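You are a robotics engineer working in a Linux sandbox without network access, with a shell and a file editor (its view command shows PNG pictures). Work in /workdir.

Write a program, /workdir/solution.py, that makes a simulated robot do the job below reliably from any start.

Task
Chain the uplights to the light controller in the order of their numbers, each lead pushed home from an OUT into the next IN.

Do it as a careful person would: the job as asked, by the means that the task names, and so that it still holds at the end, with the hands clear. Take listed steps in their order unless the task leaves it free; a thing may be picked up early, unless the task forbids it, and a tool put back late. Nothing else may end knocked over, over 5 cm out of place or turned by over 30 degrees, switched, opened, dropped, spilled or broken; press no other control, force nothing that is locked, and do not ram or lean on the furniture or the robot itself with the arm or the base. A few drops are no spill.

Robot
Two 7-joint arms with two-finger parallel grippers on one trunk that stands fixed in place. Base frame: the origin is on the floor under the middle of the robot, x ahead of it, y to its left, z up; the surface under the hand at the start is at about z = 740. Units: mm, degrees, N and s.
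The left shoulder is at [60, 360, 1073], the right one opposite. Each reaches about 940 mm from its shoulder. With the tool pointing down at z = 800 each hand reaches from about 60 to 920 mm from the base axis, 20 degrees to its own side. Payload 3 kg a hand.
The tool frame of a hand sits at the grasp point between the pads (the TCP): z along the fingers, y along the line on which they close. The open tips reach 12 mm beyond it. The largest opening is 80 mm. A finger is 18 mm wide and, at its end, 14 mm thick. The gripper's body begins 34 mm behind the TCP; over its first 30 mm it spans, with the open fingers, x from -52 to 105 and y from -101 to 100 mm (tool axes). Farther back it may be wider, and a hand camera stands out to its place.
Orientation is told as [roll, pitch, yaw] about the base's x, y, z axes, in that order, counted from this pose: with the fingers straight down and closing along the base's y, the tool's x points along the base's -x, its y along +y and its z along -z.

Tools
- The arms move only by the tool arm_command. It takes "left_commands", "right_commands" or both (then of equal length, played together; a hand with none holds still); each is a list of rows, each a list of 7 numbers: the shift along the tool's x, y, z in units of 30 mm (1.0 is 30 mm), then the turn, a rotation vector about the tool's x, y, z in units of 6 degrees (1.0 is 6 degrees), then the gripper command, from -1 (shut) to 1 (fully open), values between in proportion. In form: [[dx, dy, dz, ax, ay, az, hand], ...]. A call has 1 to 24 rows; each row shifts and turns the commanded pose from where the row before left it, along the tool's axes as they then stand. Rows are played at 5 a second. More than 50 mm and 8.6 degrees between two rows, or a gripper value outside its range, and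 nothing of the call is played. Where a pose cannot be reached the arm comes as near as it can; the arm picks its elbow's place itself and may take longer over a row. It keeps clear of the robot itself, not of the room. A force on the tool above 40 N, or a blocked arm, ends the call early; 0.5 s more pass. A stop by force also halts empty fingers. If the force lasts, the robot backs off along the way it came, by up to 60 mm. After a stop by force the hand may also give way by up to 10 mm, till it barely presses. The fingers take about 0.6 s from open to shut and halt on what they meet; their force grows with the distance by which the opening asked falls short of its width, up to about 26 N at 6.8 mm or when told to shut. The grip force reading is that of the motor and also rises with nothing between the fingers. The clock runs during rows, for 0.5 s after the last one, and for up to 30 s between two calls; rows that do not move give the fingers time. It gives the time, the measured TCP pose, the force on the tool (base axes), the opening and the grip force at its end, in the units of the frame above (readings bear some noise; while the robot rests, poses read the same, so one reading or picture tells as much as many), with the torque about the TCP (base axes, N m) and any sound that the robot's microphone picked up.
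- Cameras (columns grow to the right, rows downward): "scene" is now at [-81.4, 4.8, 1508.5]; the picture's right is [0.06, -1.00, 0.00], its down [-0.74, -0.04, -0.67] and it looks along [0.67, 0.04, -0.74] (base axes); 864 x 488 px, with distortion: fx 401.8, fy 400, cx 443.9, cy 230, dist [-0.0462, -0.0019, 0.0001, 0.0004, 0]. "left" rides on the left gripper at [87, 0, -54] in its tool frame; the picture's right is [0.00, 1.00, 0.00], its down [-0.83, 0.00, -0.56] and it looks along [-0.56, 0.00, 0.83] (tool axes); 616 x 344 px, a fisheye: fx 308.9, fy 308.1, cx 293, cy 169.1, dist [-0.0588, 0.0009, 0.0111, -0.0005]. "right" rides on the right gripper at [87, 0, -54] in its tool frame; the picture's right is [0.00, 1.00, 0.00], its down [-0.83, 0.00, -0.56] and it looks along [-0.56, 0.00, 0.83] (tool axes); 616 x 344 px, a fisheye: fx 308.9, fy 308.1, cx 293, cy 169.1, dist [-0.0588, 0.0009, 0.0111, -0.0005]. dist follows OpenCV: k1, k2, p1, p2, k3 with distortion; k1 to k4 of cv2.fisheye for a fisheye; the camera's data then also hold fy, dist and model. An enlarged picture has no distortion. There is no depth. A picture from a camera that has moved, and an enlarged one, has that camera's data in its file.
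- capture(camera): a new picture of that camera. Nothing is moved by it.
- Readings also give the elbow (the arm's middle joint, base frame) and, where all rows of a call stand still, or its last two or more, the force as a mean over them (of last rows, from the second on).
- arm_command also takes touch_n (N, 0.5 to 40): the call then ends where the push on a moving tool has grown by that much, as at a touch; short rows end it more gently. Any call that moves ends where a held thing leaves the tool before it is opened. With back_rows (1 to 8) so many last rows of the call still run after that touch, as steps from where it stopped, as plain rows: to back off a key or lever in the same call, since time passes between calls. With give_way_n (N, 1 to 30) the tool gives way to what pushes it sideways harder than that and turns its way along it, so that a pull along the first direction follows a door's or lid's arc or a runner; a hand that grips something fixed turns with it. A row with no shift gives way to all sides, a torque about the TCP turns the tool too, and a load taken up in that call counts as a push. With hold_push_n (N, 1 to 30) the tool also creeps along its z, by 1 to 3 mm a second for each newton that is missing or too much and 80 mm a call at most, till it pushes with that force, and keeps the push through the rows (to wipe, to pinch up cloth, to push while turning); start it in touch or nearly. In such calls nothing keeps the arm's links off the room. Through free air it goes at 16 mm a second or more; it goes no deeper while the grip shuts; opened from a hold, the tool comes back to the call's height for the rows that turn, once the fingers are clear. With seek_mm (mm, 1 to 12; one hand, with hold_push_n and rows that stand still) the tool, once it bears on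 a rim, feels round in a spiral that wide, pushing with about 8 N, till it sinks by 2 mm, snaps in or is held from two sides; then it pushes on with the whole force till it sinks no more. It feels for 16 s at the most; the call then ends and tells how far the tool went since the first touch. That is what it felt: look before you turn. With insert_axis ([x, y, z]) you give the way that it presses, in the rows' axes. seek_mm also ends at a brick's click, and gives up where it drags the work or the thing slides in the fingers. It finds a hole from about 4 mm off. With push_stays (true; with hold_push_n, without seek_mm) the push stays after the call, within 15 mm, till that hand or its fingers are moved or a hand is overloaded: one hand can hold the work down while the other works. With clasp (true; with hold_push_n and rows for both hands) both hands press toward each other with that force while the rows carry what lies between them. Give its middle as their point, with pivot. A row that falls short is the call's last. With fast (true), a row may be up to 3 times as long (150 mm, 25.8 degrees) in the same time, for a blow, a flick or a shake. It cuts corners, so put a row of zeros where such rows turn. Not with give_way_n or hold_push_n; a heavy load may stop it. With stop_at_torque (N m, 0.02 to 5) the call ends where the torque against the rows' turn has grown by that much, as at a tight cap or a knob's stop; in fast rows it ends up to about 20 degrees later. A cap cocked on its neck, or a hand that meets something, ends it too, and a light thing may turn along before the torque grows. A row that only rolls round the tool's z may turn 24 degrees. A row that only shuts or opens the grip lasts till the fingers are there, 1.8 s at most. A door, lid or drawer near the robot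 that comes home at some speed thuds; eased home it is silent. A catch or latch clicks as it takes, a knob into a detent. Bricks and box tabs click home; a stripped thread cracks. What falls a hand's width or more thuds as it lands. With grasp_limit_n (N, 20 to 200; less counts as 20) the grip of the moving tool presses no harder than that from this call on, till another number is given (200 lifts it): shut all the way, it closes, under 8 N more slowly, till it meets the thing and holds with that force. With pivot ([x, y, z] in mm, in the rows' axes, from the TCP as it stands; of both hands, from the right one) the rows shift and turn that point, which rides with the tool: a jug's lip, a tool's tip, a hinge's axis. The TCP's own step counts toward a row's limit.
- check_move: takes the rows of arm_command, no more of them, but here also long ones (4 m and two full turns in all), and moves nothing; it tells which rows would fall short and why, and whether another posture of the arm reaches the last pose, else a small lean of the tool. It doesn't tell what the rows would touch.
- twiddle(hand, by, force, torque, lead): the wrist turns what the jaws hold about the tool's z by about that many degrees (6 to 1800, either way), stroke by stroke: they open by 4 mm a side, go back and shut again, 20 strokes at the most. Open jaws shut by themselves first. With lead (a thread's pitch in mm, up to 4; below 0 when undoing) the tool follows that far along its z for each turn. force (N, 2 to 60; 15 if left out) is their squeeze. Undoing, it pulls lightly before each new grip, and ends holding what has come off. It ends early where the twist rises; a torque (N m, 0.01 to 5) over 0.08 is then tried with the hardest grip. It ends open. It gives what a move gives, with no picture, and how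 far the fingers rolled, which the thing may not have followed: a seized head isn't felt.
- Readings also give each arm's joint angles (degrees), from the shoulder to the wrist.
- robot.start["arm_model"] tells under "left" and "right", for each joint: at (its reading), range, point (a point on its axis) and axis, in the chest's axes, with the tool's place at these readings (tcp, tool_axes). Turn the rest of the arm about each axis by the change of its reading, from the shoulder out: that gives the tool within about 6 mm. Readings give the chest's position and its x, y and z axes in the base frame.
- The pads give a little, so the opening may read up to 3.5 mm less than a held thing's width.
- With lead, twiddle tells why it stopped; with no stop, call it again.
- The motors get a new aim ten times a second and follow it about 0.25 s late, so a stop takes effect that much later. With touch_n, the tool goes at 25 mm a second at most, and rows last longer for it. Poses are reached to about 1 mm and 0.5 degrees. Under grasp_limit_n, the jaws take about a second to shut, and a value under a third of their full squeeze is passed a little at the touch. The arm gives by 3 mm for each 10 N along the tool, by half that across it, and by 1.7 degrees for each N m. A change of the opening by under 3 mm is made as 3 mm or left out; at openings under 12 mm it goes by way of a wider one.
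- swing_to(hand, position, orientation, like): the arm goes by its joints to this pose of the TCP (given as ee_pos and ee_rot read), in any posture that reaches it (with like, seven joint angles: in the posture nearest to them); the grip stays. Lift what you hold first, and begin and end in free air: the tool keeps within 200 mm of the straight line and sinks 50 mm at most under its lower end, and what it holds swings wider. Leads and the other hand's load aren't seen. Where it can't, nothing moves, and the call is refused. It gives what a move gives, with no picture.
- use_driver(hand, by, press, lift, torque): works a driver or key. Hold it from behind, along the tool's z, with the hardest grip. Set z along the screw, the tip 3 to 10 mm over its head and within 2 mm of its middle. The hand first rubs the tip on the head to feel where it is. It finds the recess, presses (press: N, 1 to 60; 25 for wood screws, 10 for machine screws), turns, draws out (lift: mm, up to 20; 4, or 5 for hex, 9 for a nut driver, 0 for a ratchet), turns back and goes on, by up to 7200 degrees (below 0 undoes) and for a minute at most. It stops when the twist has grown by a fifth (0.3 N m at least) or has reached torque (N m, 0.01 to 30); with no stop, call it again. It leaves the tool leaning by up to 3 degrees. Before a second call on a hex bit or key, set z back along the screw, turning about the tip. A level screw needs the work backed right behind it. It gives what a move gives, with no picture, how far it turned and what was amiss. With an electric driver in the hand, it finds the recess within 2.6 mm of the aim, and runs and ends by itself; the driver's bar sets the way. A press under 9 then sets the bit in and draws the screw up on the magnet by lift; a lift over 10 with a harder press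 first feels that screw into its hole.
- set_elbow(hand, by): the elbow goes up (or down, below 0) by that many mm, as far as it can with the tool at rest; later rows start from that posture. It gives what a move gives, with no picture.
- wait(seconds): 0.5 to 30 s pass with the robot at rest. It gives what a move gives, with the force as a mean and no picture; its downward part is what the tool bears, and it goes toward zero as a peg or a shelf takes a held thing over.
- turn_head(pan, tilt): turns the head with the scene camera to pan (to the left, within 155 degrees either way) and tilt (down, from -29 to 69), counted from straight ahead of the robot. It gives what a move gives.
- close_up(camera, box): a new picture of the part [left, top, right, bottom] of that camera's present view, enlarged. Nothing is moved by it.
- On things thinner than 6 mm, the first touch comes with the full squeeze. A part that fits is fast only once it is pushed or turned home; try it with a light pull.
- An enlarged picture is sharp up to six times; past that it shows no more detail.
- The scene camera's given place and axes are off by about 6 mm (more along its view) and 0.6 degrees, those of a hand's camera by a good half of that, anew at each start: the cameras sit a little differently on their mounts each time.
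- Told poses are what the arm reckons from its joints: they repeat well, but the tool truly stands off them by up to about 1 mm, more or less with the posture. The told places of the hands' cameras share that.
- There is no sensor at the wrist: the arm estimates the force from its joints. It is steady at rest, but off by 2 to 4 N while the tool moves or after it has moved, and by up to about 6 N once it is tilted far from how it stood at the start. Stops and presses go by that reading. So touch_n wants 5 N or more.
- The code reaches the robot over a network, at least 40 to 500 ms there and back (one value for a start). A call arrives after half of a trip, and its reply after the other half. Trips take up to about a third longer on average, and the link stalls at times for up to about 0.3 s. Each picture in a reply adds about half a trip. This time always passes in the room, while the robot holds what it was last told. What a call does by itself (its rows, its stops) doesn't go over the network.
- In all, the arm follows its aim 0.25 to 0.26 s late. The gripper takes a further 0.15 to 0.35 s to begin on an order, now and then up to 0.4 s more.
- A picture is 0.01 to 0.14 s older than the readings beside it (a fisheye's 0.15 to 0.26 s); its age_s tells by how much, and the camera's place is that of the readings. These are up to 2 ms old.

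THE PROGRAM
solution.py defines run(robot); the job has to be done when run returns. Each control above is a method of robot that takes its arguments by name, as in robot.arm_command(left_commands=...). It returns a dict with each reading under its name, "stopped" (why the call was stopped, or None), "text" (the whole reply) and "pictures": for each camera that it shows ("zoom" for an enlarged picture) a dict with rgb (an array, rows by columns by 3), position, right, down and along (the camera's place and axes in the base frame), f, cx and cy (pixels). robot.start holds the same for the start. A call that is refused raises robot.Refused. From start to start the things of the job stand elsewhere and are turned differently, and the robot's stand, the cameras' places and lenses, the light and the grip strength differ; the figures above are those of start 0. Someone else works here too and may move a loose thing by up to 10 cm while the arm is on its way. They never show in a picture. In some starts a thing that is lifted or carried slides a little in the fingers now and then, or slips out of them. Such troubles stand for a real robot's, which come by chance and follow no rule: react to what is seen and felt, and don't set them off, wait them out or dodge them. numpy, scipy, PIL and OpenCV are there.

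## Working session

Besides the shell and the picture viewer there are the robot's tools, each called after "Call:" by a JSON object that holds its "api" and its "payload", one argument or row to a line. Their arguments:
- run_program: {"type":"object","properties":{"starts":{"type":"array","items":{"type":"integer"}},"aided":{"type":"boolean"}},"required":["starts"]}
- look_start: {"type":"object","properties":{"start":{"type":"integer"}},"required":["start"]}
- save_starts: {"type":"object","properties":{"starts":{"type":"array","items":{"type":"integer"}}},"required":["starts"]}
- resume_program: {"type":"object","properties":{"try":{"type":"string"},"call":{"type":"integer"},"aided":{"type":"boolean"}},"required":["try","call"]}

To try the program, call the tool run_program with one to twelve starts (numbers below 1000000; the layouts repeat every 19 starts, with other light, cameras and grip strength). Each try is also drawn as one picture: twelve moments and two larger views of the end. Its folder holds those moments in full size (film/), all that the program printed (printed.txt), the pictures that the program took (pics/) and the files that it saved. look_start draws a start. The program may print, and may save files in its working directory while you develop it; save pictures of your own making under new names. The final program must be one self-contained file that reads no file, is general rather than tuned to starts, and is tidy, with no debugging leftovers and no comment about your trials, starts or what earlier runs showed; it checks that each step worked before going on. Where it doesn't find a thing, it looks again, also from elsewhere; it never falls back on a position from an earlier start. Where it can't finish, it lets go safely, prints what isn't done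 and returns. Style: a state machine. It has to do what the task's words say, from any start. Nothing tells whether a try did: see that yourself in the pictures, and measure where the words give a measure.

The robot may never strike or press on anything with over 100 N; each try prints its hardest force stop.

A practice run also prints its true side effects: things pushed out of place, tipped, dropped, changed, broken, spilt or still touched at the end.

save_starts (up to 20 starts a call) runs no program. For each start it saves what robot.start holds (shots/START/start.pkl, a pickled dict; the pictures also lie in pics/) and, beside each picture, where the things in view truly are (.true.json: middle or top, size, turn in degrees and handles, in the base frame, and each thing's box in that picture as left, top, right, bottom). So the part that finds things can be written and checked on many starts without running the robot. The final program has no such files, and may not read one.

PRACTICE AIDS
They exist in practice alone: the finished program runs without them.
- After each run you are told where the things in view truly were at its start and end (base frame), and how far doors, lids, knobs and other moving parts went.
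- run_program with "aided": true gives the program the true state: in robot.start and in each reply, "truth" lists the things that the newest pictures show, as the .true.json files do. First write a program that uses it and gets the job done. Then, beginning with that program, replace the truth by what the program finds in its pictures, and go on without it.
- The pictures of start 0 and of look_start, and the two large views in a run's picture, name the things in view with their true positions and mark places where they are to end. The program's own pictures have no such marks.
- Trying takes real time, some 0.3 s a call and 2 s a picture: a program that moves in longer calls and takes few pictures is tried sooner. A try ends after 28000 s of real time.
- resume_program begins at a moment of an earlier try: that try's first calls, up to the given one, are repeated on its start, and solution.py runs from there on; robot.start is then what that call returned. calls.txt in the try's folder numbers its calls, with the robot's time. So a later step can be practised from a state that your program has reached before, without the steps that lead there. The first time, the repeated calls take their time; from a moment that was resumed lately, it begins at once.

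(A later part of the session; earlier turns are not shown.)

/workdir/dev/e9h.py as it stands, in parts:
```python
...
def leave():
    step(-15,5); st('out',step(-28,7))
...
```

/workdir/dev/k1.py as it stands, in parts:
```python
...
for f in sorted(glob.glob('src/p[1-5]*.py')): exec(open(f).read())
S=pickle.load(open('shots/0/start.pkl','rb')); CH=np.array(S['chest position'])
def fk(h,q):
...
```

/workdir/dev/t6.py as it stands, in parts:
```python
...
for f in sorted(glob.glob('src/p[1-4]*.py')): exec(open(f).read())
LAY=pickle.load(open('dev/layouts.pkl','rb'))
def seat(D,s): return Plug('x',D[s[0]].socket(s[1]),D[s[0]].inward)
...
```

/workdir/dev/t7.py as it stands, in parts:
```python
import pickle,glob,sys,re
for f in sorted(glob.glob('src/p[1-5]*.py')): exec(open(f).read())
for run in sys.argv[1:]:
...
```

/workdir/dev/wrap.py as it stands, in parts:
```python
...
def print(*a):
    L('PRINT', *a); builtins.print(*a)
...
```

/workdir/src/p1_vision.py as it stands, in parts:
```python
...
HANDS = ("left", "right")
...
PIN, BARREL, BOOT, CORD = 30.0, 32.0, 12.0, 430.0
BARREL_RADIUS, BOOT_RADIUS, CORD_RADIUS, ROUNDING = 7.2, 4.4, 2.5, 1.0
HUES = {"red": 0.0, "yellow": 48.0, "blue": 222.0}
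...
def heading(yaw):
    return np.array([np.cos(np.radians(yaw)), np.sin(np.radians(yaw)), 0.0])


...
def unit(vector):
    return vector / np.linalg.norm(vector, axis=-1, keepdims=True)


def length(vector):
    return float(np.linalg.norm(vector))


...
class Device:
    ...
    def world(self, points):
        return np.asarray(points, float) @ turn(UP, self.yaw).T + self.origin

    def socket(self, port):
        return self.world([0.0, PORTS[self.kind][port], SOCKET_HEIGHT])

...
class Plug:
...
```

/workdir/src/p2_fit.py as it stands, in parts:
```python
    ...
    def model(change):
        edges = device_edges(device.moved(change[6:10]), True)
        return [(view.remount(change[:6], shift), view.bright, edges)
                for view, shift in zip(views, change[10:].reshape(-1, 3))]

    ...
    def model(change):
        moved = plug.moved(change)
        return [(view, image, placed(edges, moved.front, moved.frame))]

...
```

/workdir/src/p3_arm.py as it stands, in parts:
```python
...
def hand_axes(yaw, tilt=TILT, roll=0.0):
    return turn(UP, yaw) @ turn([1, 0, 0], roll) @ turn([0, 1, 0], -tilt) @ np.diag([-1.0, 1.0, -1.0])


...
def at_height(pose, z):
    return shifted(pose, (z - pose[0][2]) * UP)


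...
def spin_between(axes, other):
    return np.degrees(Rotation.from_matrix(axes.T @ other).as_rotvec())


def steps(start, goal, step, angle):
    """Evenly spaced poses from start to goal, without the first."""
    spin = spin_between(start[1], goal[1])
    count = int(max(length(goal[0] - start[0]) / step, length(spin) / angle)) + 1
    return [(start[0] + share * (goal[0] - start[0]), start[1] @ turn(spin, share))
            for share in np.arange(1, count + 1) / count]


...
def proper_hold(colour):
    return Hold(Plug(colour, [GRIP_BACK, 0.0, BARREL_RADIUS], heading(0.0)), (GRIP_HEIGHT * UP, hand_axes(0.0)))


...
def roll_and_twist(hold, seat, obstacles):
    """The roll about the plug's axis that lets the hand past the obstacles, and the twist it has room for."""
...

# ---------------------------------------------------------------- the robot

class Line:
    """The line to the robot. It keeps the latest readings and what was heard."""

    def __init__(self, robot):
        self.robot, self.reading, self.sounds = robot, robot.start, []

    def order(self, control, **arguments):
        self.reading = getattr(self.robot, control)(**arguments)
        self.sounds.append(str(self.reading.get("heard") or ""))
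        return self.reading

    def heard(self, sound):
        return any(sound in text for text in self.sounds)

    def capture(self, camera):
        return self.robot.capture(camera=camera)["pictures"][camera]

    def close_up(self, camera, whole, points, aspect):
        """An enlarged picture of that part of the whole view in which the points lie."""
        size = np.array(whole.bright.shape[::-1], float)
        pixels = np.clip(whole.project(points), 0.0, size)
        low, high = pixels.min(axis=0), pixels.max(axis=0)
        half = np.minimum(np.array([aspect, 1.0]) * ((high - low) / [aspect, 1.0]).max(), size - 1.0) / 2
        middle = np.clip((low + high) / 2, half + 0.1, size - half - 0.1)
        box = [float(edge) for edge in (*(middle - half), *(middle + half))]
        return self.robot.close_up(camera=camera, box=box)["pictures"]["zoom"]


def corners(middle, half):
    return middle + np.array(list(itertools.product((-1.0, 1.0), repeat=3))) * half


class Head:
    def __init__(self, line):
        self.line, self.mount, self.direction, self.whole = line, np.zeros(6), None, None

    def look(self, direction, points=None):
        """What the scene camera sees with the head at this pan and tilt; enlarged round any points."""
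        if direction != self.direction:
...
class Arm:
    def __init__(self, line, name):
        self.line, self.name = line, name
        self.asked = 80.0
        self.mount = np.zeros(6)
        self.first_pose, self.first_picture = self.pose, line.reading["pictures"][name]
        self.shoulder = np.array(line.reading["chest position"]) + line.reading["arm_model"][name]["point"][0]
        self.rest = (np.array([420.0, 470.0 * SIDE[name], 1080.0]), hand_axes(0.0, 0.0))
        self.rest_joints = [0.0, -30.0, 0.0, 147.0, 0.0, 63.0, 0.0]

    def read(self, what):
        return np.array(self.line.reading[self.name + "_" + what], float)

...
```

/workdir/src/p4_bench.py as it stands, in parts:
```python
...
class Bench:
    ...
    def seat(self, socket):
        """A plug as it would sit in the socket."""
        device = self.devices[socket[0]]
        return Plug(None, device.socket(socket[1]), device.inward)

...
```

```bash
cd /workdir && sed -i 's/BARREL_RADIUS, BOOT_RADIUS, CORD_RADIUS, ROUNDING = 7.2, 4.4, 2.5, 1.0/BARREL_RADIUS, BOOT_RADIUS, CORD_RADIUS, ROUNDING = 7.3, 4.5, 2.5, 0.6/' src/p1_vision.py && python3 - <<'E'
p=open('/workdir/src/p3_arm.py').read()
new='''# ---------------------------------------------------------------- the robot

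class Linkage:
    """An arm's joints and links, for choosing a posture in which it follows a path well."""

    def __init__(self, model, chest):
        self.at, self.range = np.array(model["at"]), np.array(model["range"])
        self.points, self.axes = np.array(model["point"]) + chest, unit(np.array(model["axis"]))
        self.tool = np.array(model["tcp"]) + chest, np.array(model["tool_axes"]).T
        self.shoulder = self.points[0]

    def forward(self, angles):
        """The tool's pose, the elbow's place and the Jacobian at these angles."""
        spins = Rotation.from_rotvec(np.radians(angles - self.at)[:, None] * self.axes).as_matrix()
        frame, origin, points, axes = np.eye(3), np.zeros(3), [], []
        for point, axis, spin in zip(self.points, self.axes, spins):
            points.append(origin + frame @ point)
            axes.append(frame @ axis)
            origin, frame = origin + frame @ (point - spin @ point), frame @ spin
        position = origin + frame @ self.tool[0]
        return (position, frame @ self.tool[1]), points[3], np.hstack([np.cross(axes, position - points) / 300.0, axes]).T

    def toward(self, angles, pose, rounds):
        """The angles that take the tool to a pose with the least motion, and the room that they leave.

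        Room is the least of the margins, in degrees or their like: to the joints' ends, to a straight
        wrist, to singular postures, and to an elbow that stands out beyond the shoulder."""
        for _ in range(rounds):
            now, elbow, jacobian = self.forward(angles)
            miss = np.append((pose[0] - now[0]) / 300.0, np.radians(now[1] @ spin_between(now[1], pose[1])))
            step = jacobian.T @ np.linalg.solve(jacobian @ jacobian.T + 1e-4 * np.eye(6), miss)
            angles = angles + np.degrees(step) / max(1.0, length(step) / 0.6)
        return angles, min((angles - self.range[:, 0]).min(), (self.range[:, 1] - angles).min() + 5.0,
                           angles[5] / 2 + 15.0, 150.0 * np.linalg.svd(jacobian, compute_uv=False)[-1],
                           (abs(self.shoulder[1]) + 80.0 - elbow[1] * np.sign(self.shoulder[1])) / 2,
                           99.0 - 3000.0 * length(miss))

    def room_along(self, angles, path):
        least = np.inf
        for pose in [pose for a, b in zip(path, path[1:]) for pose in steps(a, b, 70.0, 14.0)]:
            angles, room = self.toward(angles, pose, 3)
            least = min(least, room)
            if least < -20.0:
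                break
        return least

    def best_posture(self, path, present):
        """The room along a path and the angles to begin it with; of equally good ones, those near present."""
        choices = []
        for swing, wrist in itertools.product((-40.0, -10.0, 20.0, 50.0, 80.0, 110.0), (-60.0, 0.0, 60.0)):
            seed = np.array([swing + 15.0, 20.0 + 0.4 * abs(swing), -0.8 * swing, 130.0, wrist, 60.0, 0.0])
            angles, room = self.toward(seed, path[0], 9)
            if room > 0.0:
                room = min(room, self.room_along(angles, path), 30.0)
                choices.append((room - 0.02 * length(angles - present), room, angles.tolist()))
        return max(choices, default=(0.0, -99.0, None))[1:]


'''
p=p.replace("# ---------------------------------------------------------------- the robot\n\n",new)
open('/workdir/src/p3_arm.py','w').write(p)
E
cat > dev/k3.py <<'E'
import pickle,glob,time
for f in sorted(glob.glob('src/p[1-5]*.py')): exec(open(f).read())
S=pickle.load(open('shots/0/start.pkl','rb')); K={h:Linkage(S['arm_model'][h],np.array(S['chest position'])) for h in HANDS}
for q in([44,37,-23,116,138,-1,-110],[-18,26,15,128,74,9,-104],[56,44,-20,106,-25,21,58],[54,38,-31,125,-37,-2,76],[-31,53,58,123,-111,49,109],[100,71,-68,140,120,41,-54],[0,-30,0,147,0,63,0],[20,60,0,50,0,30,0]):
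    print(q,np.linalg.svd(K['left'].forward(np.array(q,float))[2],compute_uv=False)[-1].round(3))
LAY=pickle.load(open('dev/layouts.pkl','rb')); rest=np.array([0,-30,0,147,0,63,0.]); h=proper_hold('red')
def sp(k,pose):
    w=pose[0]-207*pose[1][:,2]-k.shoulder; a=w@pose[1][:,2]; return 717-np.hypot(a,length(w-a*pose[1][:,2])-88)
t=time.time()
for i in (0,2,4,6,7,10,15):
    T,P=LAY[i]; D=[Device(*T[k]) for k in (0,2,1,3)]
    for s,c,sd in(((0,'OUT'),'red',1),((1,'IN'),'red',-1),((1,'OUT'),'blue',-1),((2,'IN'),'blue',1),((2,'OUT'),'yellow',1),((3,'IN'),'yellow',-1)):
        pl=[p for p in P if p[0]==c]
        if len(pl)<2: continue
        _,f,y=max(pl,key=lambda p:sd*p[1][1]); d=D[s[0]]; seat=Plug('',d.socket(s[1]),d.inward)
        roll,tw=roll_and_twist(h,seat,[x for x in D if x is not d]); g=h.pose(f,y)
        path=[at_height((f-25*heading(y),hand_axes(y,-12)),980),at_height(g,930),g,at_height(g,825),h.pose(d.world([-85,0,100]),d.yaw),h.pose(seat.front,d.yaw,roll-tw),h.pose(seat.front,d.yaw,roll+tw)]
        line='%2d %s %s y%4d yaw%4d roll%4d'%(i,s,c[0],f[1],y,roll)
        for n,k in K.items():
            r=min(sp(k,p) for p in path[1:])
            if r<5: line+=' | %s -'%n[0]; continue
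            room,q=k.best_posture(path,rest); line+=' | %s reach %3d room %3d'%(n[0],r,room)
            if q:
                F=[k.forward(rest+u*(np.array(q)-rest))[0][0] for u in np.linspace(0,1,11)]
                line+=' %s maxy %d minz %d'%(str(np.round(q).astype(int).tolist()).replace(' ',''),max(abs(p[1]) for p in F),min(p[2] for p in F))
        print(line)
print(time.time()-t)
E
python3 dev/k3.py
```

```text
[44, 37, -23, 116, 138, -1, -110] 0.168
[-18, 26, 15, 128, 74, 9, -104] 0.162
[56, 44, -20, 106, -25, 21, 58] 0.359
[54, 38, -31, 125, -37, -2, 76] 0.226
[-31, 53, 58, 123, -111, 49, 109] 0.425
[100, 71, -68, 140, 120, 41, -54] 0.372
[0, -30, 0, 147, 0, 63, 0] 0.55
[20, 60, 0, 50, 0, 30, 0] 0.178
 0 (0, 'OUT') r y 411 yaw -26 roll   0 | l reach 254 room  16 [55,47,-74,102,38,77,-56] maxy 434 minz 936 | r -
 0 (1, 'IN') r y 223 yaw -26 roll   0 | l reach 155 room  20 [91,46,-87,119,42,77,-42] maxy 360 minz 902 | r reach  31 room  15 [66,65,-50,41,55,92,61] maxy 359 minz 979
 0 (1, 'OUT') b y -49 yaw  23 roll   0 | l reach 118 room  24 [85,51,-68,88,55,84,32] maxy 360 minz 968 | r reach 224 room  22 [89,51,-77,100,47,85,-22] maxy 359 minz 935
 0 (2, 'IN') b y 143 yaw  23 roll   0 | l reach 234 room  23 [108,50,-95,126,56,83,9] maxy 360 minz 883 | r reach 115 room  22 [10,41,50,87,-24,77,40] maxy 359 minz 980
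 0 (2, 'OUT') y y-195 yaw  21 roll   0 | l reach  69 room  18 [76,61,-59,59,58,90,49] maxy 360 minz 979 | r reach 151 room  21 [94,46,-87,119,43,78,-35] maxy 359 minz 902
 0 (3, 'IN') y y-390 yaw  21 roll   0 | l - | r reach 284 room   8 [23,17,-28,111,3,65,-27] maxy 399 minz 979
 2 (0, 'OUT') r y 231 yaw -18 roll -34 | l reach 172 room  25 [75,49,-78,105,44,81,-35] maxy 360 minz 927 | r -
 2 (1, 'IN') r y  30 yaw -17 roll   0 | l reach  47 room  18 [88,42,-69,101,40,80,-11] maxy 360 minz 955 | r reach 120 room  24 [87,48,-69,93,52,83,25] maxy 359 minz 962
 2 (1, 'OUT') b y-100 yaw   7 roll -39 | l reach  58 room  23 [60,62,-54,49,52,95,29] maxy 360 minz 979 | r reach  96 room  19 [-13,35,44,91,-20,75,29] maxy 359 minz 980
 2 (2, 'IN') b y 108 yaw   7 roll   0 | l reach 138 room  24 [79,53,-76,96,53,87,0] maxy 360 minz 943 | r reach  49 room  25 [15,54,42,59,-25,86,43] maxy 359 minz 979
 2 (2, 'OUT') y y-182 yaw  -2 roll   0 | l reach  54 room -99 | r reach  88 room  21 [69,47,-70,96,44,83,-8] maxy 359 minz 957
 2 (3, 'IN') y y-392 yaw  -2 roll   0 | l - | r reach 272 room  17 [58,47,-76,104,43,81,-29] maxy 409 minz 934
 4 (0, 'OUT') r y 326 yaw  18 roll   0 | l reach 201 room  25 [85,44,-91,124,46,79,-12] maxy 360 minz 897 | r reach  24 room -99
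 4 (1, 'IN') r y 127 yaw  18 roll   0 | l reach  71 room  23 [79,45,-73,101,49,82,11] maxy 360 minz 950 | r reach 132 room  26 [67,64,-62,53,54,98,5] maxy 359 minz 979
 4 (1, 'OUT') b y-289 yaw  -6 roll   0 | l reach  24 room -99 | r reach 206 room  22 [82,46,-87,118,46,80,-19] maxy 359 minz 906
 4 (2, 'IN') b y -79 yaw  -6 roll   6 | l reach 105 room  24 [8,45,44,76,-23,80,45] maxy 360 minz 979 | r reach 103 room  21 [85,52,-78,99,53,87,1] maxy 359 minz 937
 4 (2, 'OUT') y y-291 yaw -18 roll -39 | l - | r reach  71 room  14 [-12,23,20,100,-3,69,27] maxy 359 minz 980
 4 (3, 'IN') y y-491 yaw -18 roll  33 | l - | r reach 170 room  22 [53,44,-79,110,42,79,-24] maxy 483 minz 928
 6 (0, 'OUT') r y 483 yaw  -6 roll -40 | l reach 219 room -20 [-18,1,4,130,-5,61,-17] maxy 485 minz 980 | r -
 6 (1, 'IN') r y 277 yaw  -6 roll   0 | l reach 156 room  19 [101,45,-98,132,43,76,-30] maxy 360 minz 881 | r reach  54 room   3 [47,67,20,27,-7,93,62] maxy 359 minz 979
 6 (1, 'OUT') b y -56 yaw   1 roll   0 | l reach 116 room  24 [79,51,-63,81,48,87,14] maxy 360 minz 980 | r reach 136 room  23 [86,52,-77,98,52,87,-3] maxy 359 minz 939
 6 (2, 'IN') b y 141 yaw   1 roll   0 | l reach 246 room  27 [89,49,-83,110,50,84,-10] maxy 360 minz 917 | r -
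 6 (2, 'OUT') y y  81 yaw  13 roll   0 | l reach 227 room  28 [89,52,-80,103,55,86,7] maxy 360 minz 928 | r reach  32 room  25 [6,44,46,80,-24,79,40] maxy 359 minz 979
 6 (3, 'IN') y y-122 yaw  12 roll  51 | l reach  12 room  24 [23,54,30,53,-14,84,57] maxy 360 minz 979 | r reach 140 room  20 [77,52,-75,95,48,86,-19] maxy 359 minz 946
 7 (0, 'OUT') r y 366 yaw   5 roll -24 | l reach 282 room  16 [101,43,-106,141,41,74,-29] maxy 377 minz 869 | r -
 7 (1, 'IN') r y 159 yaw   5 roll   0 | l reach 157 room  25 [111,48,-96,129,50,81,-8] maxy 360 minz 882 | r reach 179 room  23 [97,56,-72,84,57,90,16] maxy 359 minz 966
 7 (1, 'OUT') b y -68 yaw   0 roll   0 | l reach 117 room  24 [80,51,-62,81,48,87,14] maxy 360 minz 979 | r reach 223 room  27 [88,52,-79,101,52,86,-3] maxy 359 minz 933
 7 (2, 'IN') b y 142 yaw   0 roll   0 | l reach 228 room  24 [88,49,-82,109,50,84,-11] maxy 360 minz 919 | r reach 113 room  23 [74,57,-58,64,51,92,23] maxy 359 minz 980
 7 (2, 'OUT') y y-224 yaw -19 roll   0 | l reach  15 room -99 | r reach 148 room  26 [62,55,-73,88,54,90,2] maxy 359 minz 959
 7 (3, 'IN') y y-422 yaw -19 roll  36 | l - | r reach 173 room  24 [59,46,-79,108,45,81,-17] maxy 424 minz 928
10 (0, 'OUT') r y 362 yaw -26 roll   0 | l reach 232 room  20 [77,42,-86,121,37,72,-54] maxy 385 minz 904 | r -
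10 (1, 'IN') r y 174 yaw -25 roll  39 | l reach  47 room   8 [111,46,-96,130,43,77,-36] maxy 360 minz 882 | r reach 114 room  21 [94,52,-65,83,57,83,48] maxy 359 minz 976
10 (1, 'OUT') b y -77 yaw  -8 roll   0 | l reach  69 room  24 [7,45,45,77,-23,79,43] maxy 360 minz 980 | r reach 137 room  21 [83,44,-71,100,46,81,7] maxy 359 minz 953
10 (2, 'IN') b y 130 yaw  -8 roll  15 | l reach 165 room  21 [78,51,-76,97,48,86,-16] maxy 360 minz 941 | r reach  50 room  23 [63,62,-55,50,53,95,32] maxy 359 minz 979
10 (2, 'OUT') y y-137 yaw  37 roll   0 | l reach  95 room  19 [89,54,-67,82,60,83,54] maxy 360 minz 976 | r reach  65 room  21 [100,46,-87,118,42,77,-44] maxy 359 minz 902
10 (3, 'IN') y y-305 yaw  37 roll   0 | l - | r reach 190 room  21 [64,48,-74,101,39,77,-58] maxy 363 minz 936
15 (0, 'OUT') r y 405 yaw  22 roll   0 | l reach 194 room  23 [69,43,-85,118,45,79,-15] maxy 405 minz 911 | r -
15 (1, 'IN') r y 210 yaw  22 roll   0 | l reach  73 room  23 [67,48,-71,96,49,84,7] maxy 360 minz 955 | r reach  48 room -99
15 (1, 'OUT') b y-103 yaw  -8 roll   0 | l reach  32 room  27 [14,52,42,63,-25,85,42] maxy 360 minz 979 | r reach 149 room  24 [81,53,-77,97,53,87,1] maxy 359 minz 941
15 (2, 'IN') b y 112 yaw  -4 roll  25 | l reach 105 room  17 [-17,30,46,99,-18,71,31] maxy 360 minz 979 | r reach  28 room  21 [66,59,-55,57,51,93,25] maxy 359 minz 980
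15 (2, 'OUT') y y -24 yaw  31 roll   0 | l reach 110 room  23 [78,53,-66,83,56,85,38] maxy 360 minz 975 | r reach  26 room  18 [72,42,-56,89,32,80,-20] maxy 359 minz 979
15 (3, 'IN') y y-224 yaw  29 roll  48 | l - | r reach 124 room  24 [59,54,-69,84,43,86,-42] maxy 359 minz 965
93.82475090026855
```

```bash
cd /workdir && cat > dev/k4.py <<'E'
src=open('dev/k3.py').read(); exec(src[:src.index('for q in(')])
for h,a,b in(('left',[10.4,-7.8,6.8,114.5,1,73.3,16.9],[-99,71,98,152,-99,62,62]),('right',[5.8,-20,4.7,134,1.8,65.8,9.4],[108,70,-97,152,96,57,-53]),('left',[-102,72,100,156,-99,62,63],[-7,-31,-9,148,-6,64,-12])):
    a=np.array(a,float); print([K[h].forward(a+u*(np.array(b)-a))[0][0].round().tolist() for u in np.linspace(0,1,7)])
LAY=pickle.load(open('dev/layouts.pkl','rb')); h=proper_hold('red')
T,P=LAY[6]; D=[Device(*T[k]) for k in (0,2,1,3)]; d=D[0]; seat=Plug('',d.socket('OUT'),d.inward); _,f,y=max(P,key=lambda p:p[1][1]); g=h.pose(f,y); roll,tw=-40,6
path=[at_height((f-25*heading(y),hand_axes(y,-12)),980),at_height(g,930),g,at_height(g,825),h.pose(d.world([-85,0,100]),d.yaw),h.pose(seat.front,d.yaw,roll-tw),h.pose(seat.front,d.yaw,roll+tw)]
k=K['left']; print(f,d.origin)
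for swing in(50,80,110):
    q=np.array([swing+15,20+.4*swing,-.8*swing,130,60,60,0.]); q,r=k.toward(q,path[0],9); print('seed',q.round(),r)
    for a,b in zip(path,path[1:]):
        for p in steps(a,b,70,14): q,r=k.toward(q,p,3)
        print('   ',q.round(),round(r),k.forward(q)[1].round())
E
python3 dev/k4.py
```

```text
[[554.0, 203.0, 1158.0], [552.0, 281.0, 1003.0], [512.0, 336.0, 886.0], [469.0, 347.0, 814.0], [455.0, 326.0, 798.0], [482.0, 308.0, 846.0], [522.0, 336.0, 958.0]]
[[495.0, -276.0, 1110.0], [470.0, -236.0, 981.0], [427.0, -225.0, 871.0], [395.0, -257.0, 796.0], [404.0, -314.0, 776.0], [458.0, -352.0, 829.0], [519.0, -326.0, 957.0]]
[[500.0, 327.0, 962.0], [415.0, 317.0, 822.0], [346.0, 382.0, 769.0], [329.0, 459.0, 795.0], [353.0, 503.0, 869.0], [390.0, 502.0, 967.0], [416.0, 470.0, 1074.0]]
[546.96165327 483.26830076 747.        ] [733.43931385 372.3733254  740.        ]
seed [ 67.   7. -82. 130.   3.  61. -23.] 16.175649792763704
    [ 64. -16. -90. 156. -28.   0.  -6.] -16 [  97.  473. 1377.]
    [ 137.  -36. -160.  149.   -9.  -27.  -26.] -34 [ 262.  509. 1282.]
    [ 128.  -23. -151.  154.  -14.  -18.  -20.] -23 [ 207.  486. 1336.]
    [ 185.  -23. -179.  140.   28.  -11.  -18.] -16 [ 257.  341. 1333.]
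    [ 121.  -68. -122.  120.    4.   -3.  -20.] -76 [ 278.  591. 1148.]
    [ 132.  -56. -131.  121.    6.   -7.  -16.] -49 [ 301.  538. 1203.]
seed [ 71.  33. -91. 128.  30.  68. -44.] 48.80359404983448
    [  96.    6. -105.  150.   72.   13.  -82.] 21 [ 138.  340. 1389.]
    [ 109.  -55. -123.  144.   45.  -35.  -89.] -83 [ 218.  606. 1218.]
    [ 106.  -38. -115.  147.   58.  -25.  -90.] -58 [ 192.  556. 1299.]
    [ 140.  -43. -124.  124.   83.  -36.  -88.] -13 [ 294.  466. 1274.]
    [ 123.  -93.  -98.   89.  111.  -33. -145.] -71 [ 299.  581. 1043.]
    [ 129.  -78. -108.   94.  105.  -28. -129.] -58 [ 317.  557. 1116.]
seed [ 71.  37. -91. 128.  34.  69. -47.] 49.72675804897085
    [ 89.  10. -99. 149.  76.  16. -85.] 22 [ 142.  319. 1386.]
    [ 107.  -58. -120.  143.   49.  -38.  -95.] -89 [ 213.  618. 1203.]
    [ 103.  -43. -112.  146.   63.  -28.  -97.] -67 [ 190.  573. 1284.]
    [ 135.  -49. -117.  123.   80.  -43.  -91.] -28 [ 299.  496. 1250.]
    [ 123.  -93.  -98.   89.  111.  -33. -145.] -71 [ 299.  581. 1042.]
    [ 129.  -78. -108.   95.  104.  -29. -129.] -59 [ 317.  557. 1115.]
```

```bash
cd /workdir && ls && ls dev src runs && wc -l src/*.py
```

```text
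__pycache__
dev
log.txt
pics
runs
shots
solution.py
src
start0
v
dev:
base.py
build.sh
e1.py
e10.py
e2.py
e3.py
e4.py
e5.py
e6.py
e7.py
e8.py
e9.py
e9h.py
k1.py
k2.py
k3.py
k4.py
lay.py
layouts.pkl
m1.py
m2.py
m3.py
m4.py
mont.py
t1.py
t2.py
t3.py
t4.py
t5.py
t6.py
t7.py
wrap.py
x.py

runs:
002_start0
003_start0
004_start0
005_start0
006_start0
007_start0
008_start0
009_start0
010_start0
011_start1
011_start5
012_start1
012_start5
013_start0
014_start0
015_start0
016_start0
017_start0
018_start0
018_start3
018_start9

src:
p1_vision.py
p2_fit.py
p3_arm.py
p4_bench.py
p5_grasp.py
p6_job.py
  356 src/p1_vision.py
  172 src/p2_fit.py
  348 src/p3_arm.py
   99 src/p4_bench.py
   91 src/p5_grasp.py
  290 src/p6_job.py
 1356 total
```

```bash
cd /workdir && cat src/p3_arm.py
```

```text
# ---------------------------------------------------------------- the hand and the room it needs
# A pose is the tool's position and its axes. The hand leans back by TILT when it holds a plug, so
# that it stays clear of a device's face when the plug is home.

TILT, GRIP_BACK, GRIP_HEIGHT = 28.0, 29.5, 16.0
ABOVE_ALL, CARRY_HEIGHT = TABLE + 190.0, TABLE + 85.0
CAMERA = np.array([87.0, 0.0, -54.0])
CAMERA_LEAN, SPARE_REACH = 34.2, 12.0


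class Setback(Exception):
    """A step didn't come out as it should."""


def hand_axes(yaw, tilt=TILT, roll=0.0):
    return turn(UP, yaw) @ turn([1, 0, 0], roll) @ turn([0, 1, 0], -tilt) @ np.diag([-1.0, 1.0, -1.0])


def looking(eye, yaw, tilt):
    axes = hand_axes(yaw, tilt)
    return eye - axes @ CAMERA, axes


def shifted(pose, by):
    return pose[0] + by, pose[1]


def at_height(pose, z):
    return shifted(pose, (z - pose[0][2]) * UP)


def drawn_back(pose, by):
    return shifted(pose, -by * pose[1][:, 2])


def spin_between(axes, other):
    return np.degrees(Rotation.from_matrix(axes.T @ other).as_rotvec())


def steps(start, goal, step, angle):
    """Evenly spaced poses from start to goal, without the first."""
    spin = spin_between(start[1], goal[1])
    count = int(max(length(goal[0] - start[0]) / step, length(spin) / angle)) + 1
    return [(start[0] + share * (goal[0] - start[0]), start[1] @ turn(spin, share))
            for share in np.arange(1, count + 1) / count]


class Hold:
    """How a plug sits in the hand, in the tool's axes."""

    def __init__(self, plug, pose):
        self.colour = plug.colour
        self.front, self.axis = (plug.front - pose[0]) @ pose[1], plug.axis @ pose[1]

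    def plug(self, pose):
        return Plug(self.colour, pose[0] + pose[1] @ self.front, pose[1] @ self.axis)

    def pose(self, front, yaw, roll=0.0):
        """The hand's pose that has the plug level, at front and pointing to yaw."""
        axes = hand_axes(yaw, TILT, roll)
        axes = axes @ turn(np.cross(self.axis, heading(yaw) @ axes), np.degrees(1.0))
        return front - axes @ self.front, axes


def proper_hold(colour):
    return Hold(Plug(colour, [GRIP_BACK, 0.0, BARREL_RADIUS], heading(0.0)), (GRIP_HEIGHT * UP, hand_axes(0.0)))


def balls(x, y, z, radius):
    return np.array(list(itertools.product(x, y, z, [radius])), float)


HAND_BODY = np.concatenate([
    balls((-9, 9), np.linspace(-91, 91, 27), np.linspace(-102, -45, 8), 10),
    balls((-48, -32), (-13, 0, 13), (-80, -66, -52), 4),
    balls((85, 93, 100), (-4, 4), (-74, -62), 10),
    balls((0,), (0,), (-150, -165), 44),
    balls((0,), (0,), (-205, -235), 55),
])


def clearance(pose, opening, obstacles, hold=None):
    """The gap between the hand, with the plug it holds, and the obstacles or the table."""
    fingers = [balls((0,), (y, -y), z, radius) for y, z, radius in (
        (opening / 2 + 6, (4, -6), 10), (opening / 2 + 12, (-18, -30), 12))]
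    pin = [] if hold is None else [np.array([[*(hold.front + along * hold.axis), 5.0] for along in (0, 12, 25)])]
    parts = np.concatenate([HAND_BODY] + fingers + pin)
    points = parts[:, :3] @ pose[1].T + pose[0]
    gaps = [(thing.distance(points) - parts[:, 3]).min() for thing in obstacles]
    return float(min(gaps + [(points[:len(HAND_BODY), 2] - HAND_BODY[:, 3]).min() - TABLE]))


def path_clearance(poses, opening, obstacles, hold=None):
    return min(clearance(pose, opening, obstacles, hold)
               for a, b in zip(poses, poses[1:]) for pose in steps(a, b, 12.0, 6.0))


def clearest(paths, opening, obstacles, hold=None):
    """The first of these paths that is about as clear as its ends are, else the clearest."""
    enough = min(13.0, *(clearance(paths[0][end], opening, obstacles, hold) for end in (0, -1))) - 1.0
    gaps = []
    for path in paths:
        gaps.append(path_clearance(path, opening, obstacles, hold))
        if gaps[-1] >= enough:
            break
    return paths[int(np.argmax(gaps))]


def route(start, goal, opening, obstacles, hold=None):
    """Poses that lead to goal clear of the obstacles: straight, else round them on the robot's side."""
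    paths = [[start, goal]]
    for back in (0.0, 30.0, 60.0, 100.0, 150.0):
        x = min(start[0][0], goal[0][0]) - back
        paths.append([start] + [shifted(pose, [x - pose[0][0], 0.0, 0.0]) for pose in (start, goal)] + [goal])
    return clearest(paths, opening, obstacles, hold)[1:]


def way_up(pose, height, opening, obstacles, hold=None):
    """Poses that lead from pose back along the fingers and then up to a height."""
    near = drawn_back(pose, 30.0)
    tops = [at_height(shifted(near, [-back, side, 0.0]), max(height, near[0][2]))
            for back in (15.0, 50.0, 100.0) for side in (0.0, -0.6 * back, 0.6 * back)]
    return [near, clearest([[near, top] for top in tops], opening, obstacles, hold)[-1]]


def roll_and_twist(hold, seat, obstacles):
    """The roll about the plug's axis that lets the hand past the obstacles, and the twist it has room for."""
    rolls = np.arange(-63.0, 64.0, 1.5)
    gaps = np.array([min(clearance(hold.pose(seat.at(along), seat.yaw, roll), 2 * BARREL_RADIUS, obstacles)
                         for along in (0.0, -25.0)) for roll in rolls])
    choices = []
    for reach in range(1, 9):
        least = minimum_filter1d(gaps, 2 * reach + 1, mode="constant", cval=-99.0)
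        merit = np.minimum(least, 3.0) + 0.15 * np.minimum(least, 12.0) + 0.6 * reach - 0.01 * np.abs(rolls)
        choices.append((merit.max(), rolls[merit.argmax()], 1.5 * reach))
    return max(choices)[1:]


# ---------------------------------------------------------------- the robot

class Linkage:
    """An arm's joints and links, for choosing a posture in which it follows a path well."""

    def __init__(self, model, chest):
        self.at, self.range = np.array(model["at"]), np.array(model["range"])
        self.points, self.axes = np.array(model["point"]) + chest, unit(np.array(model["axis"]))
        self.tool = np.array(model["tcp"]) + chest, np.array(model["tool_axes"]).T
        self.shoulder = self.points[0]

    def forward(self, angles):
        """The tool's pose, the elbow's place and the Jacobian at these angles."""
        spins = Rotation.from_rotvec(np.radians(angles - self.at)[:, None] * self.axes).as_matrix()
        frame, origin, points, axes = np.eye(3), np.zeros(3), [], []
        for point, axis, spin in zip(self.points, self.axes, spins):
            points.append(origin + frame @ point)
            axes.append(frame @ axis)
            origin, frame = origin + frame @ (point - spin @ point), frame @ spin
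        position = origin + frame @ self.tool[0]
        return (position, frame @ self.tool[1]), points[3], np.hstack([np.cross(axes, position - points) / 300.0, axes]).T

    def toward(self, angles, pose, rounds):
        """The angles that take the tool to a pose with the least motion, and the room that they leave.

        Room is the least of the margins, in degrees or their like: to the joints' ends, to a straight
        wrist, to singular postures, and to an elbow that stands out beyond the shoulder."""
        for _ in range(rounds):
            now, elbow, jacobian = self.forward(angles)
            miss = np.append((pose[0] - now[0]) / 300.0, np.radians(now[1] @ spin_between(now[1], pose[1])))
            step = jacobian.T @ np.linalg.solve(jacobian @ jacobian.T + 1e-4 * np.eye(6), miss)
            angles = angles + np.degrees(step) / max(1.0, length(step) / 0.6)
        return angles, min((angles - self.range[:, 0]).min(), (self.range[:, 1] - angles).min() + 5.0,
                           angles[5] / 2 + 15.0, 150.0 * np.linalg.svd(jacobian, compute_uv=False)[-1],
                           (abs(self.shoulder[1]) + 80.0 - elbow[1] * np.sign(self.shoulder[1])) / 2,
                           99.0 - 3000.0 * length(miss))

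    def room_along(self, angles, path):
        least = np.inf
        for pose in [pose for a, b in zip(path, path[1:]) for pose in steps(a, b, 70.0, 14.0)]:
            angles, room = self.toward(angles, pose, 3)
            least = min(least, room)
            if least < -20.0:
                break
        return least

    def best_posture(self, path, present):
        """The room along a path and the angles to begin it with; of equally good ones, those near present."""
        choices = []
        for swing, wrist in itertools.product((-40.0, -10.0, 20.0, 50.0, 80.0, 110.0), (-60.0, 0.0, 60.0)):
            seed = np.array([swing + 15.0, 20.0 + 0.4 * abs(swing), -0.8 * swing, 130.0, wrist, 60.0, 0.0])
            angles, room = self.toward(seed, path[0], 9)
            if room > 0.0:
                room = min(room, self.room_along(angles, path), 30.0)
                choices.append((room - 0.02 * length(angles - present), room, angles.tolist()))
        return max(choices, default=(0.0, -99.0, None))[1:]


class Line:
    """The line to the robot. It keeps the latest readings and what was heard."""

    def __init__(self, robot):
        self.robot, self.reading, self.sounds = robot, robot.start, []

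    def order(self, control, **arguments):
        self.reading = getattr(self.robot, control)(**arguments)
        self.sounds.append(str(self.reading.get("heard") or ""))
        return self.reading

    def heard(self, sound):
        return any(sound in text for text in self.sounds)

    def capture(self, camera):
        return self.robot.capture(camera=camera)["pictures"][camera]

    def close_up(self, camera, whole, points, aspect):
        """An enlarged picture of that part of the whole view in which the points lie."""
        size = np.array(whole.bright.shape[::-1], float)
        pixels = np.clip(whole.project(points), 0.0, size)
        low, high = pixels.min(axis=0), pixels.max(axis=0)
        half = np.minimum(np.array([aspect, 1.0]) * ((high - low) / [aspect, 1.0]).max(), size - 1.0) / 2
        middle = np.clip((low + high) / 2, half + 0.1, size - half - 0.1)
        box = [float(edge) for edge in (*(middle - half), *(middle + half))]
        return self.robot.close_up(camera=camera, box=box)["pictures"]["zoom"]


def corners(middle, half):
    return middle + np.array(list(itertools.product((-1.0, 1.0), repeat=3))) * half


class Head:
    def __init__(self, line):
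        self.line, self.mount, self.direction, self.whole = line, np.zeros(6), None, None

    def look(self, direction, points=None):
        """What the scene camera sees with the head at this pan and tilt; enlarged round any points."""
        if direction != self.direction:
            self.line.order("turn_head", pan=direction[0], tilt=direction[1])
        if direction != self.direction or points is None:
            picture = self.line.capture("scene")
            frame = np.array([picture[key] for key in ("right", "down", "along")], float).T
            self.direction, self.whole = direction, View(picture, frame, self.mount)
        if points is None:
            return self.whole
        picture = self.line.close_up("scene", self.whole.remount(self.mount), points, 16.0 / 9.0)
        return View(picture, self.whole.frame, self.mount)


class Arm:
    def __init__(self, line, name):
        self.line, self.name = line, name
        self.asked = 80.0
        self.mount = np.zeros(6)
        self.first_pose, self.first_picture = self.pose, line.reading["pictures"][name]
        self.shoulder = np.array(line.reading["chest position"]) + line.reading["arm_model"][name]["point"][0]
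        self.rest = (np.array([420.0, 470.0 * SIDE[name], 1080.0]), hand_axes(0.0, 0.0))
        self.rest_joints = [0.0, -30.0, 0.0, 147.0, 0.0, 63.0, 0.0]

    def read(self, what):
        return np.array(self.line.reading[self.name + "_" + what], float)

    @property
    def pose(self):
        angles = Rotation.from_euler("xyz", self.read("ee_rot"), degrees=True)
        return self.read("ee_pos"), angles.as_matrix() @ hand_axes(0.0, 0.0)

    @property
    def opening(self):
        return float(self.read("opening"))

    def spare_reach(self, pose):
        """How much farther the arm could stretch at this pose, from the lengths of its links."""
        wrist = pose[0] - 207.0 * pose[1][:, 2] - self.shoulder
        along = wrist @ pose[1][:, 2]
        return 717.0 - float(np.hypot(along, length(wrist - along * pose[1][:, 2]) - 88.0))

    def reaches(self, pose):
        return self.spare_reach(pose) > SPARE_REACH and -115.0 < yaw_of(np.cross(pose[1][:, 1], UP)) < 100.0

    def row(self, shift=(0.0, 0.0, 0.0), spin=(0.0, 0.0, 0.0)):
        return [float(value) for value in (*np.divide(shift, 30.0), *np.divide(spin, 6.0), self.asked / 40.0 - 1.0)]

    def play(self, rows, **options):
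        """Plays the rows and tells why they were stopped, if they were."""
        for first in range(0, len(rows), 24):
            reply = self.line.order("arm_command", **{self.name + "_commands": rows[first:first + 24]}, **options)
            if reply["stopped"]:
                return reply["stopped"]
        return None

    def trace(self, poses, **options):
        """Makes the steps that lie between the poses, from wherever the arm was last sent."""
        return self.play([self.row((b[0] - a[0]) @ a[1], spin_between(a[1], b[1]))
                          for a, b in zip(poses, poses[1:])], **options)

    def follow(self, path, step, **options):
        poses = [self.pose]
        for goal in path:
            poses += steps(poses[-1], goal, step, min(7.5, step / 3.0))
        return self.trace(poses, **options)

    def is_at(self, pose, distance=2.5, angle=1.5):
        position, axes = self.pose
        return length(position - pose[0]) < distance and length(spin_between(axes, pose[1])) < angle

    def move(self, *path, step=35.0):
        stopped = self.follow(path, step)
        if not stopped and not self.is_at(path[-1]):
            stopped = self.follow(path[-1:], step)
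        if stopped or not self.is_at(path[-1]):
            raise Setback("the %s arm didn't arrive: %s" % (self.name, stopped or "it fell short"))

    def settle(self, pose):
        for _ in range(4):
            if not self.is_at(pose, 0.45, 0.4):
                self.follow([pose], 10.0)

    def feel_to(self, pose, step, force=7.0):
        """Goes to the pose slowly, halting at a touch, and tells by how much it stayed short."""
        self.follow([pose], step, touch_n=force)
        return length(self.pose[0] - pose[0])

    def grip(self, opening):
        self.asked = float(opening)
        self.play([self.row()])

    def travel(self, pose):
        """From above the devices to another pose above them."""
        height = max(self.pose[0][2], pose[0][2])
        self.move(at_height(self.pose, max(self.pose[0][2], ABOVE_ALL)), at_height(pose, (height + pose[0][2]) / 2), pose)

    def park(self):
        """From above the devices to the side of the table, and into the arm's resting posture."""
        if not self.is_at(self.rest, 10.0, 5.0):
            self.follow([at_height(self.pose, self.rest[0][2]), self.rest], 45.0)
        if not self.is_at(self.rest, 10.0, 5.0) or np.abs(self.read("joint angles") - self.rest_joints).max() > 35.0:
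            self.line.order("swing_to", hand=self.name, position=self.rest[0].tolist(),
                            orientation=[0.0, 0.0, 0.0], like=self.rest_joints)

    def look(self, points=None):
        """What the hand's camera sees once the arm is at rest; enlarged round any points."""
        self.play([self.row()] * 2)
        position, axes = self.pose
        if points is None:
            return View(self.line.capture(self.name), axes, self.mount)
        then = (points - position) @ axes @ self.first_pose[1].T + self.first_pose[0]
        whole = View(self.first_picture, axes, np.zeros(6))
        return View(self.line.close_up(self.name, whole, then, 1.0), axes, self.mount)
```

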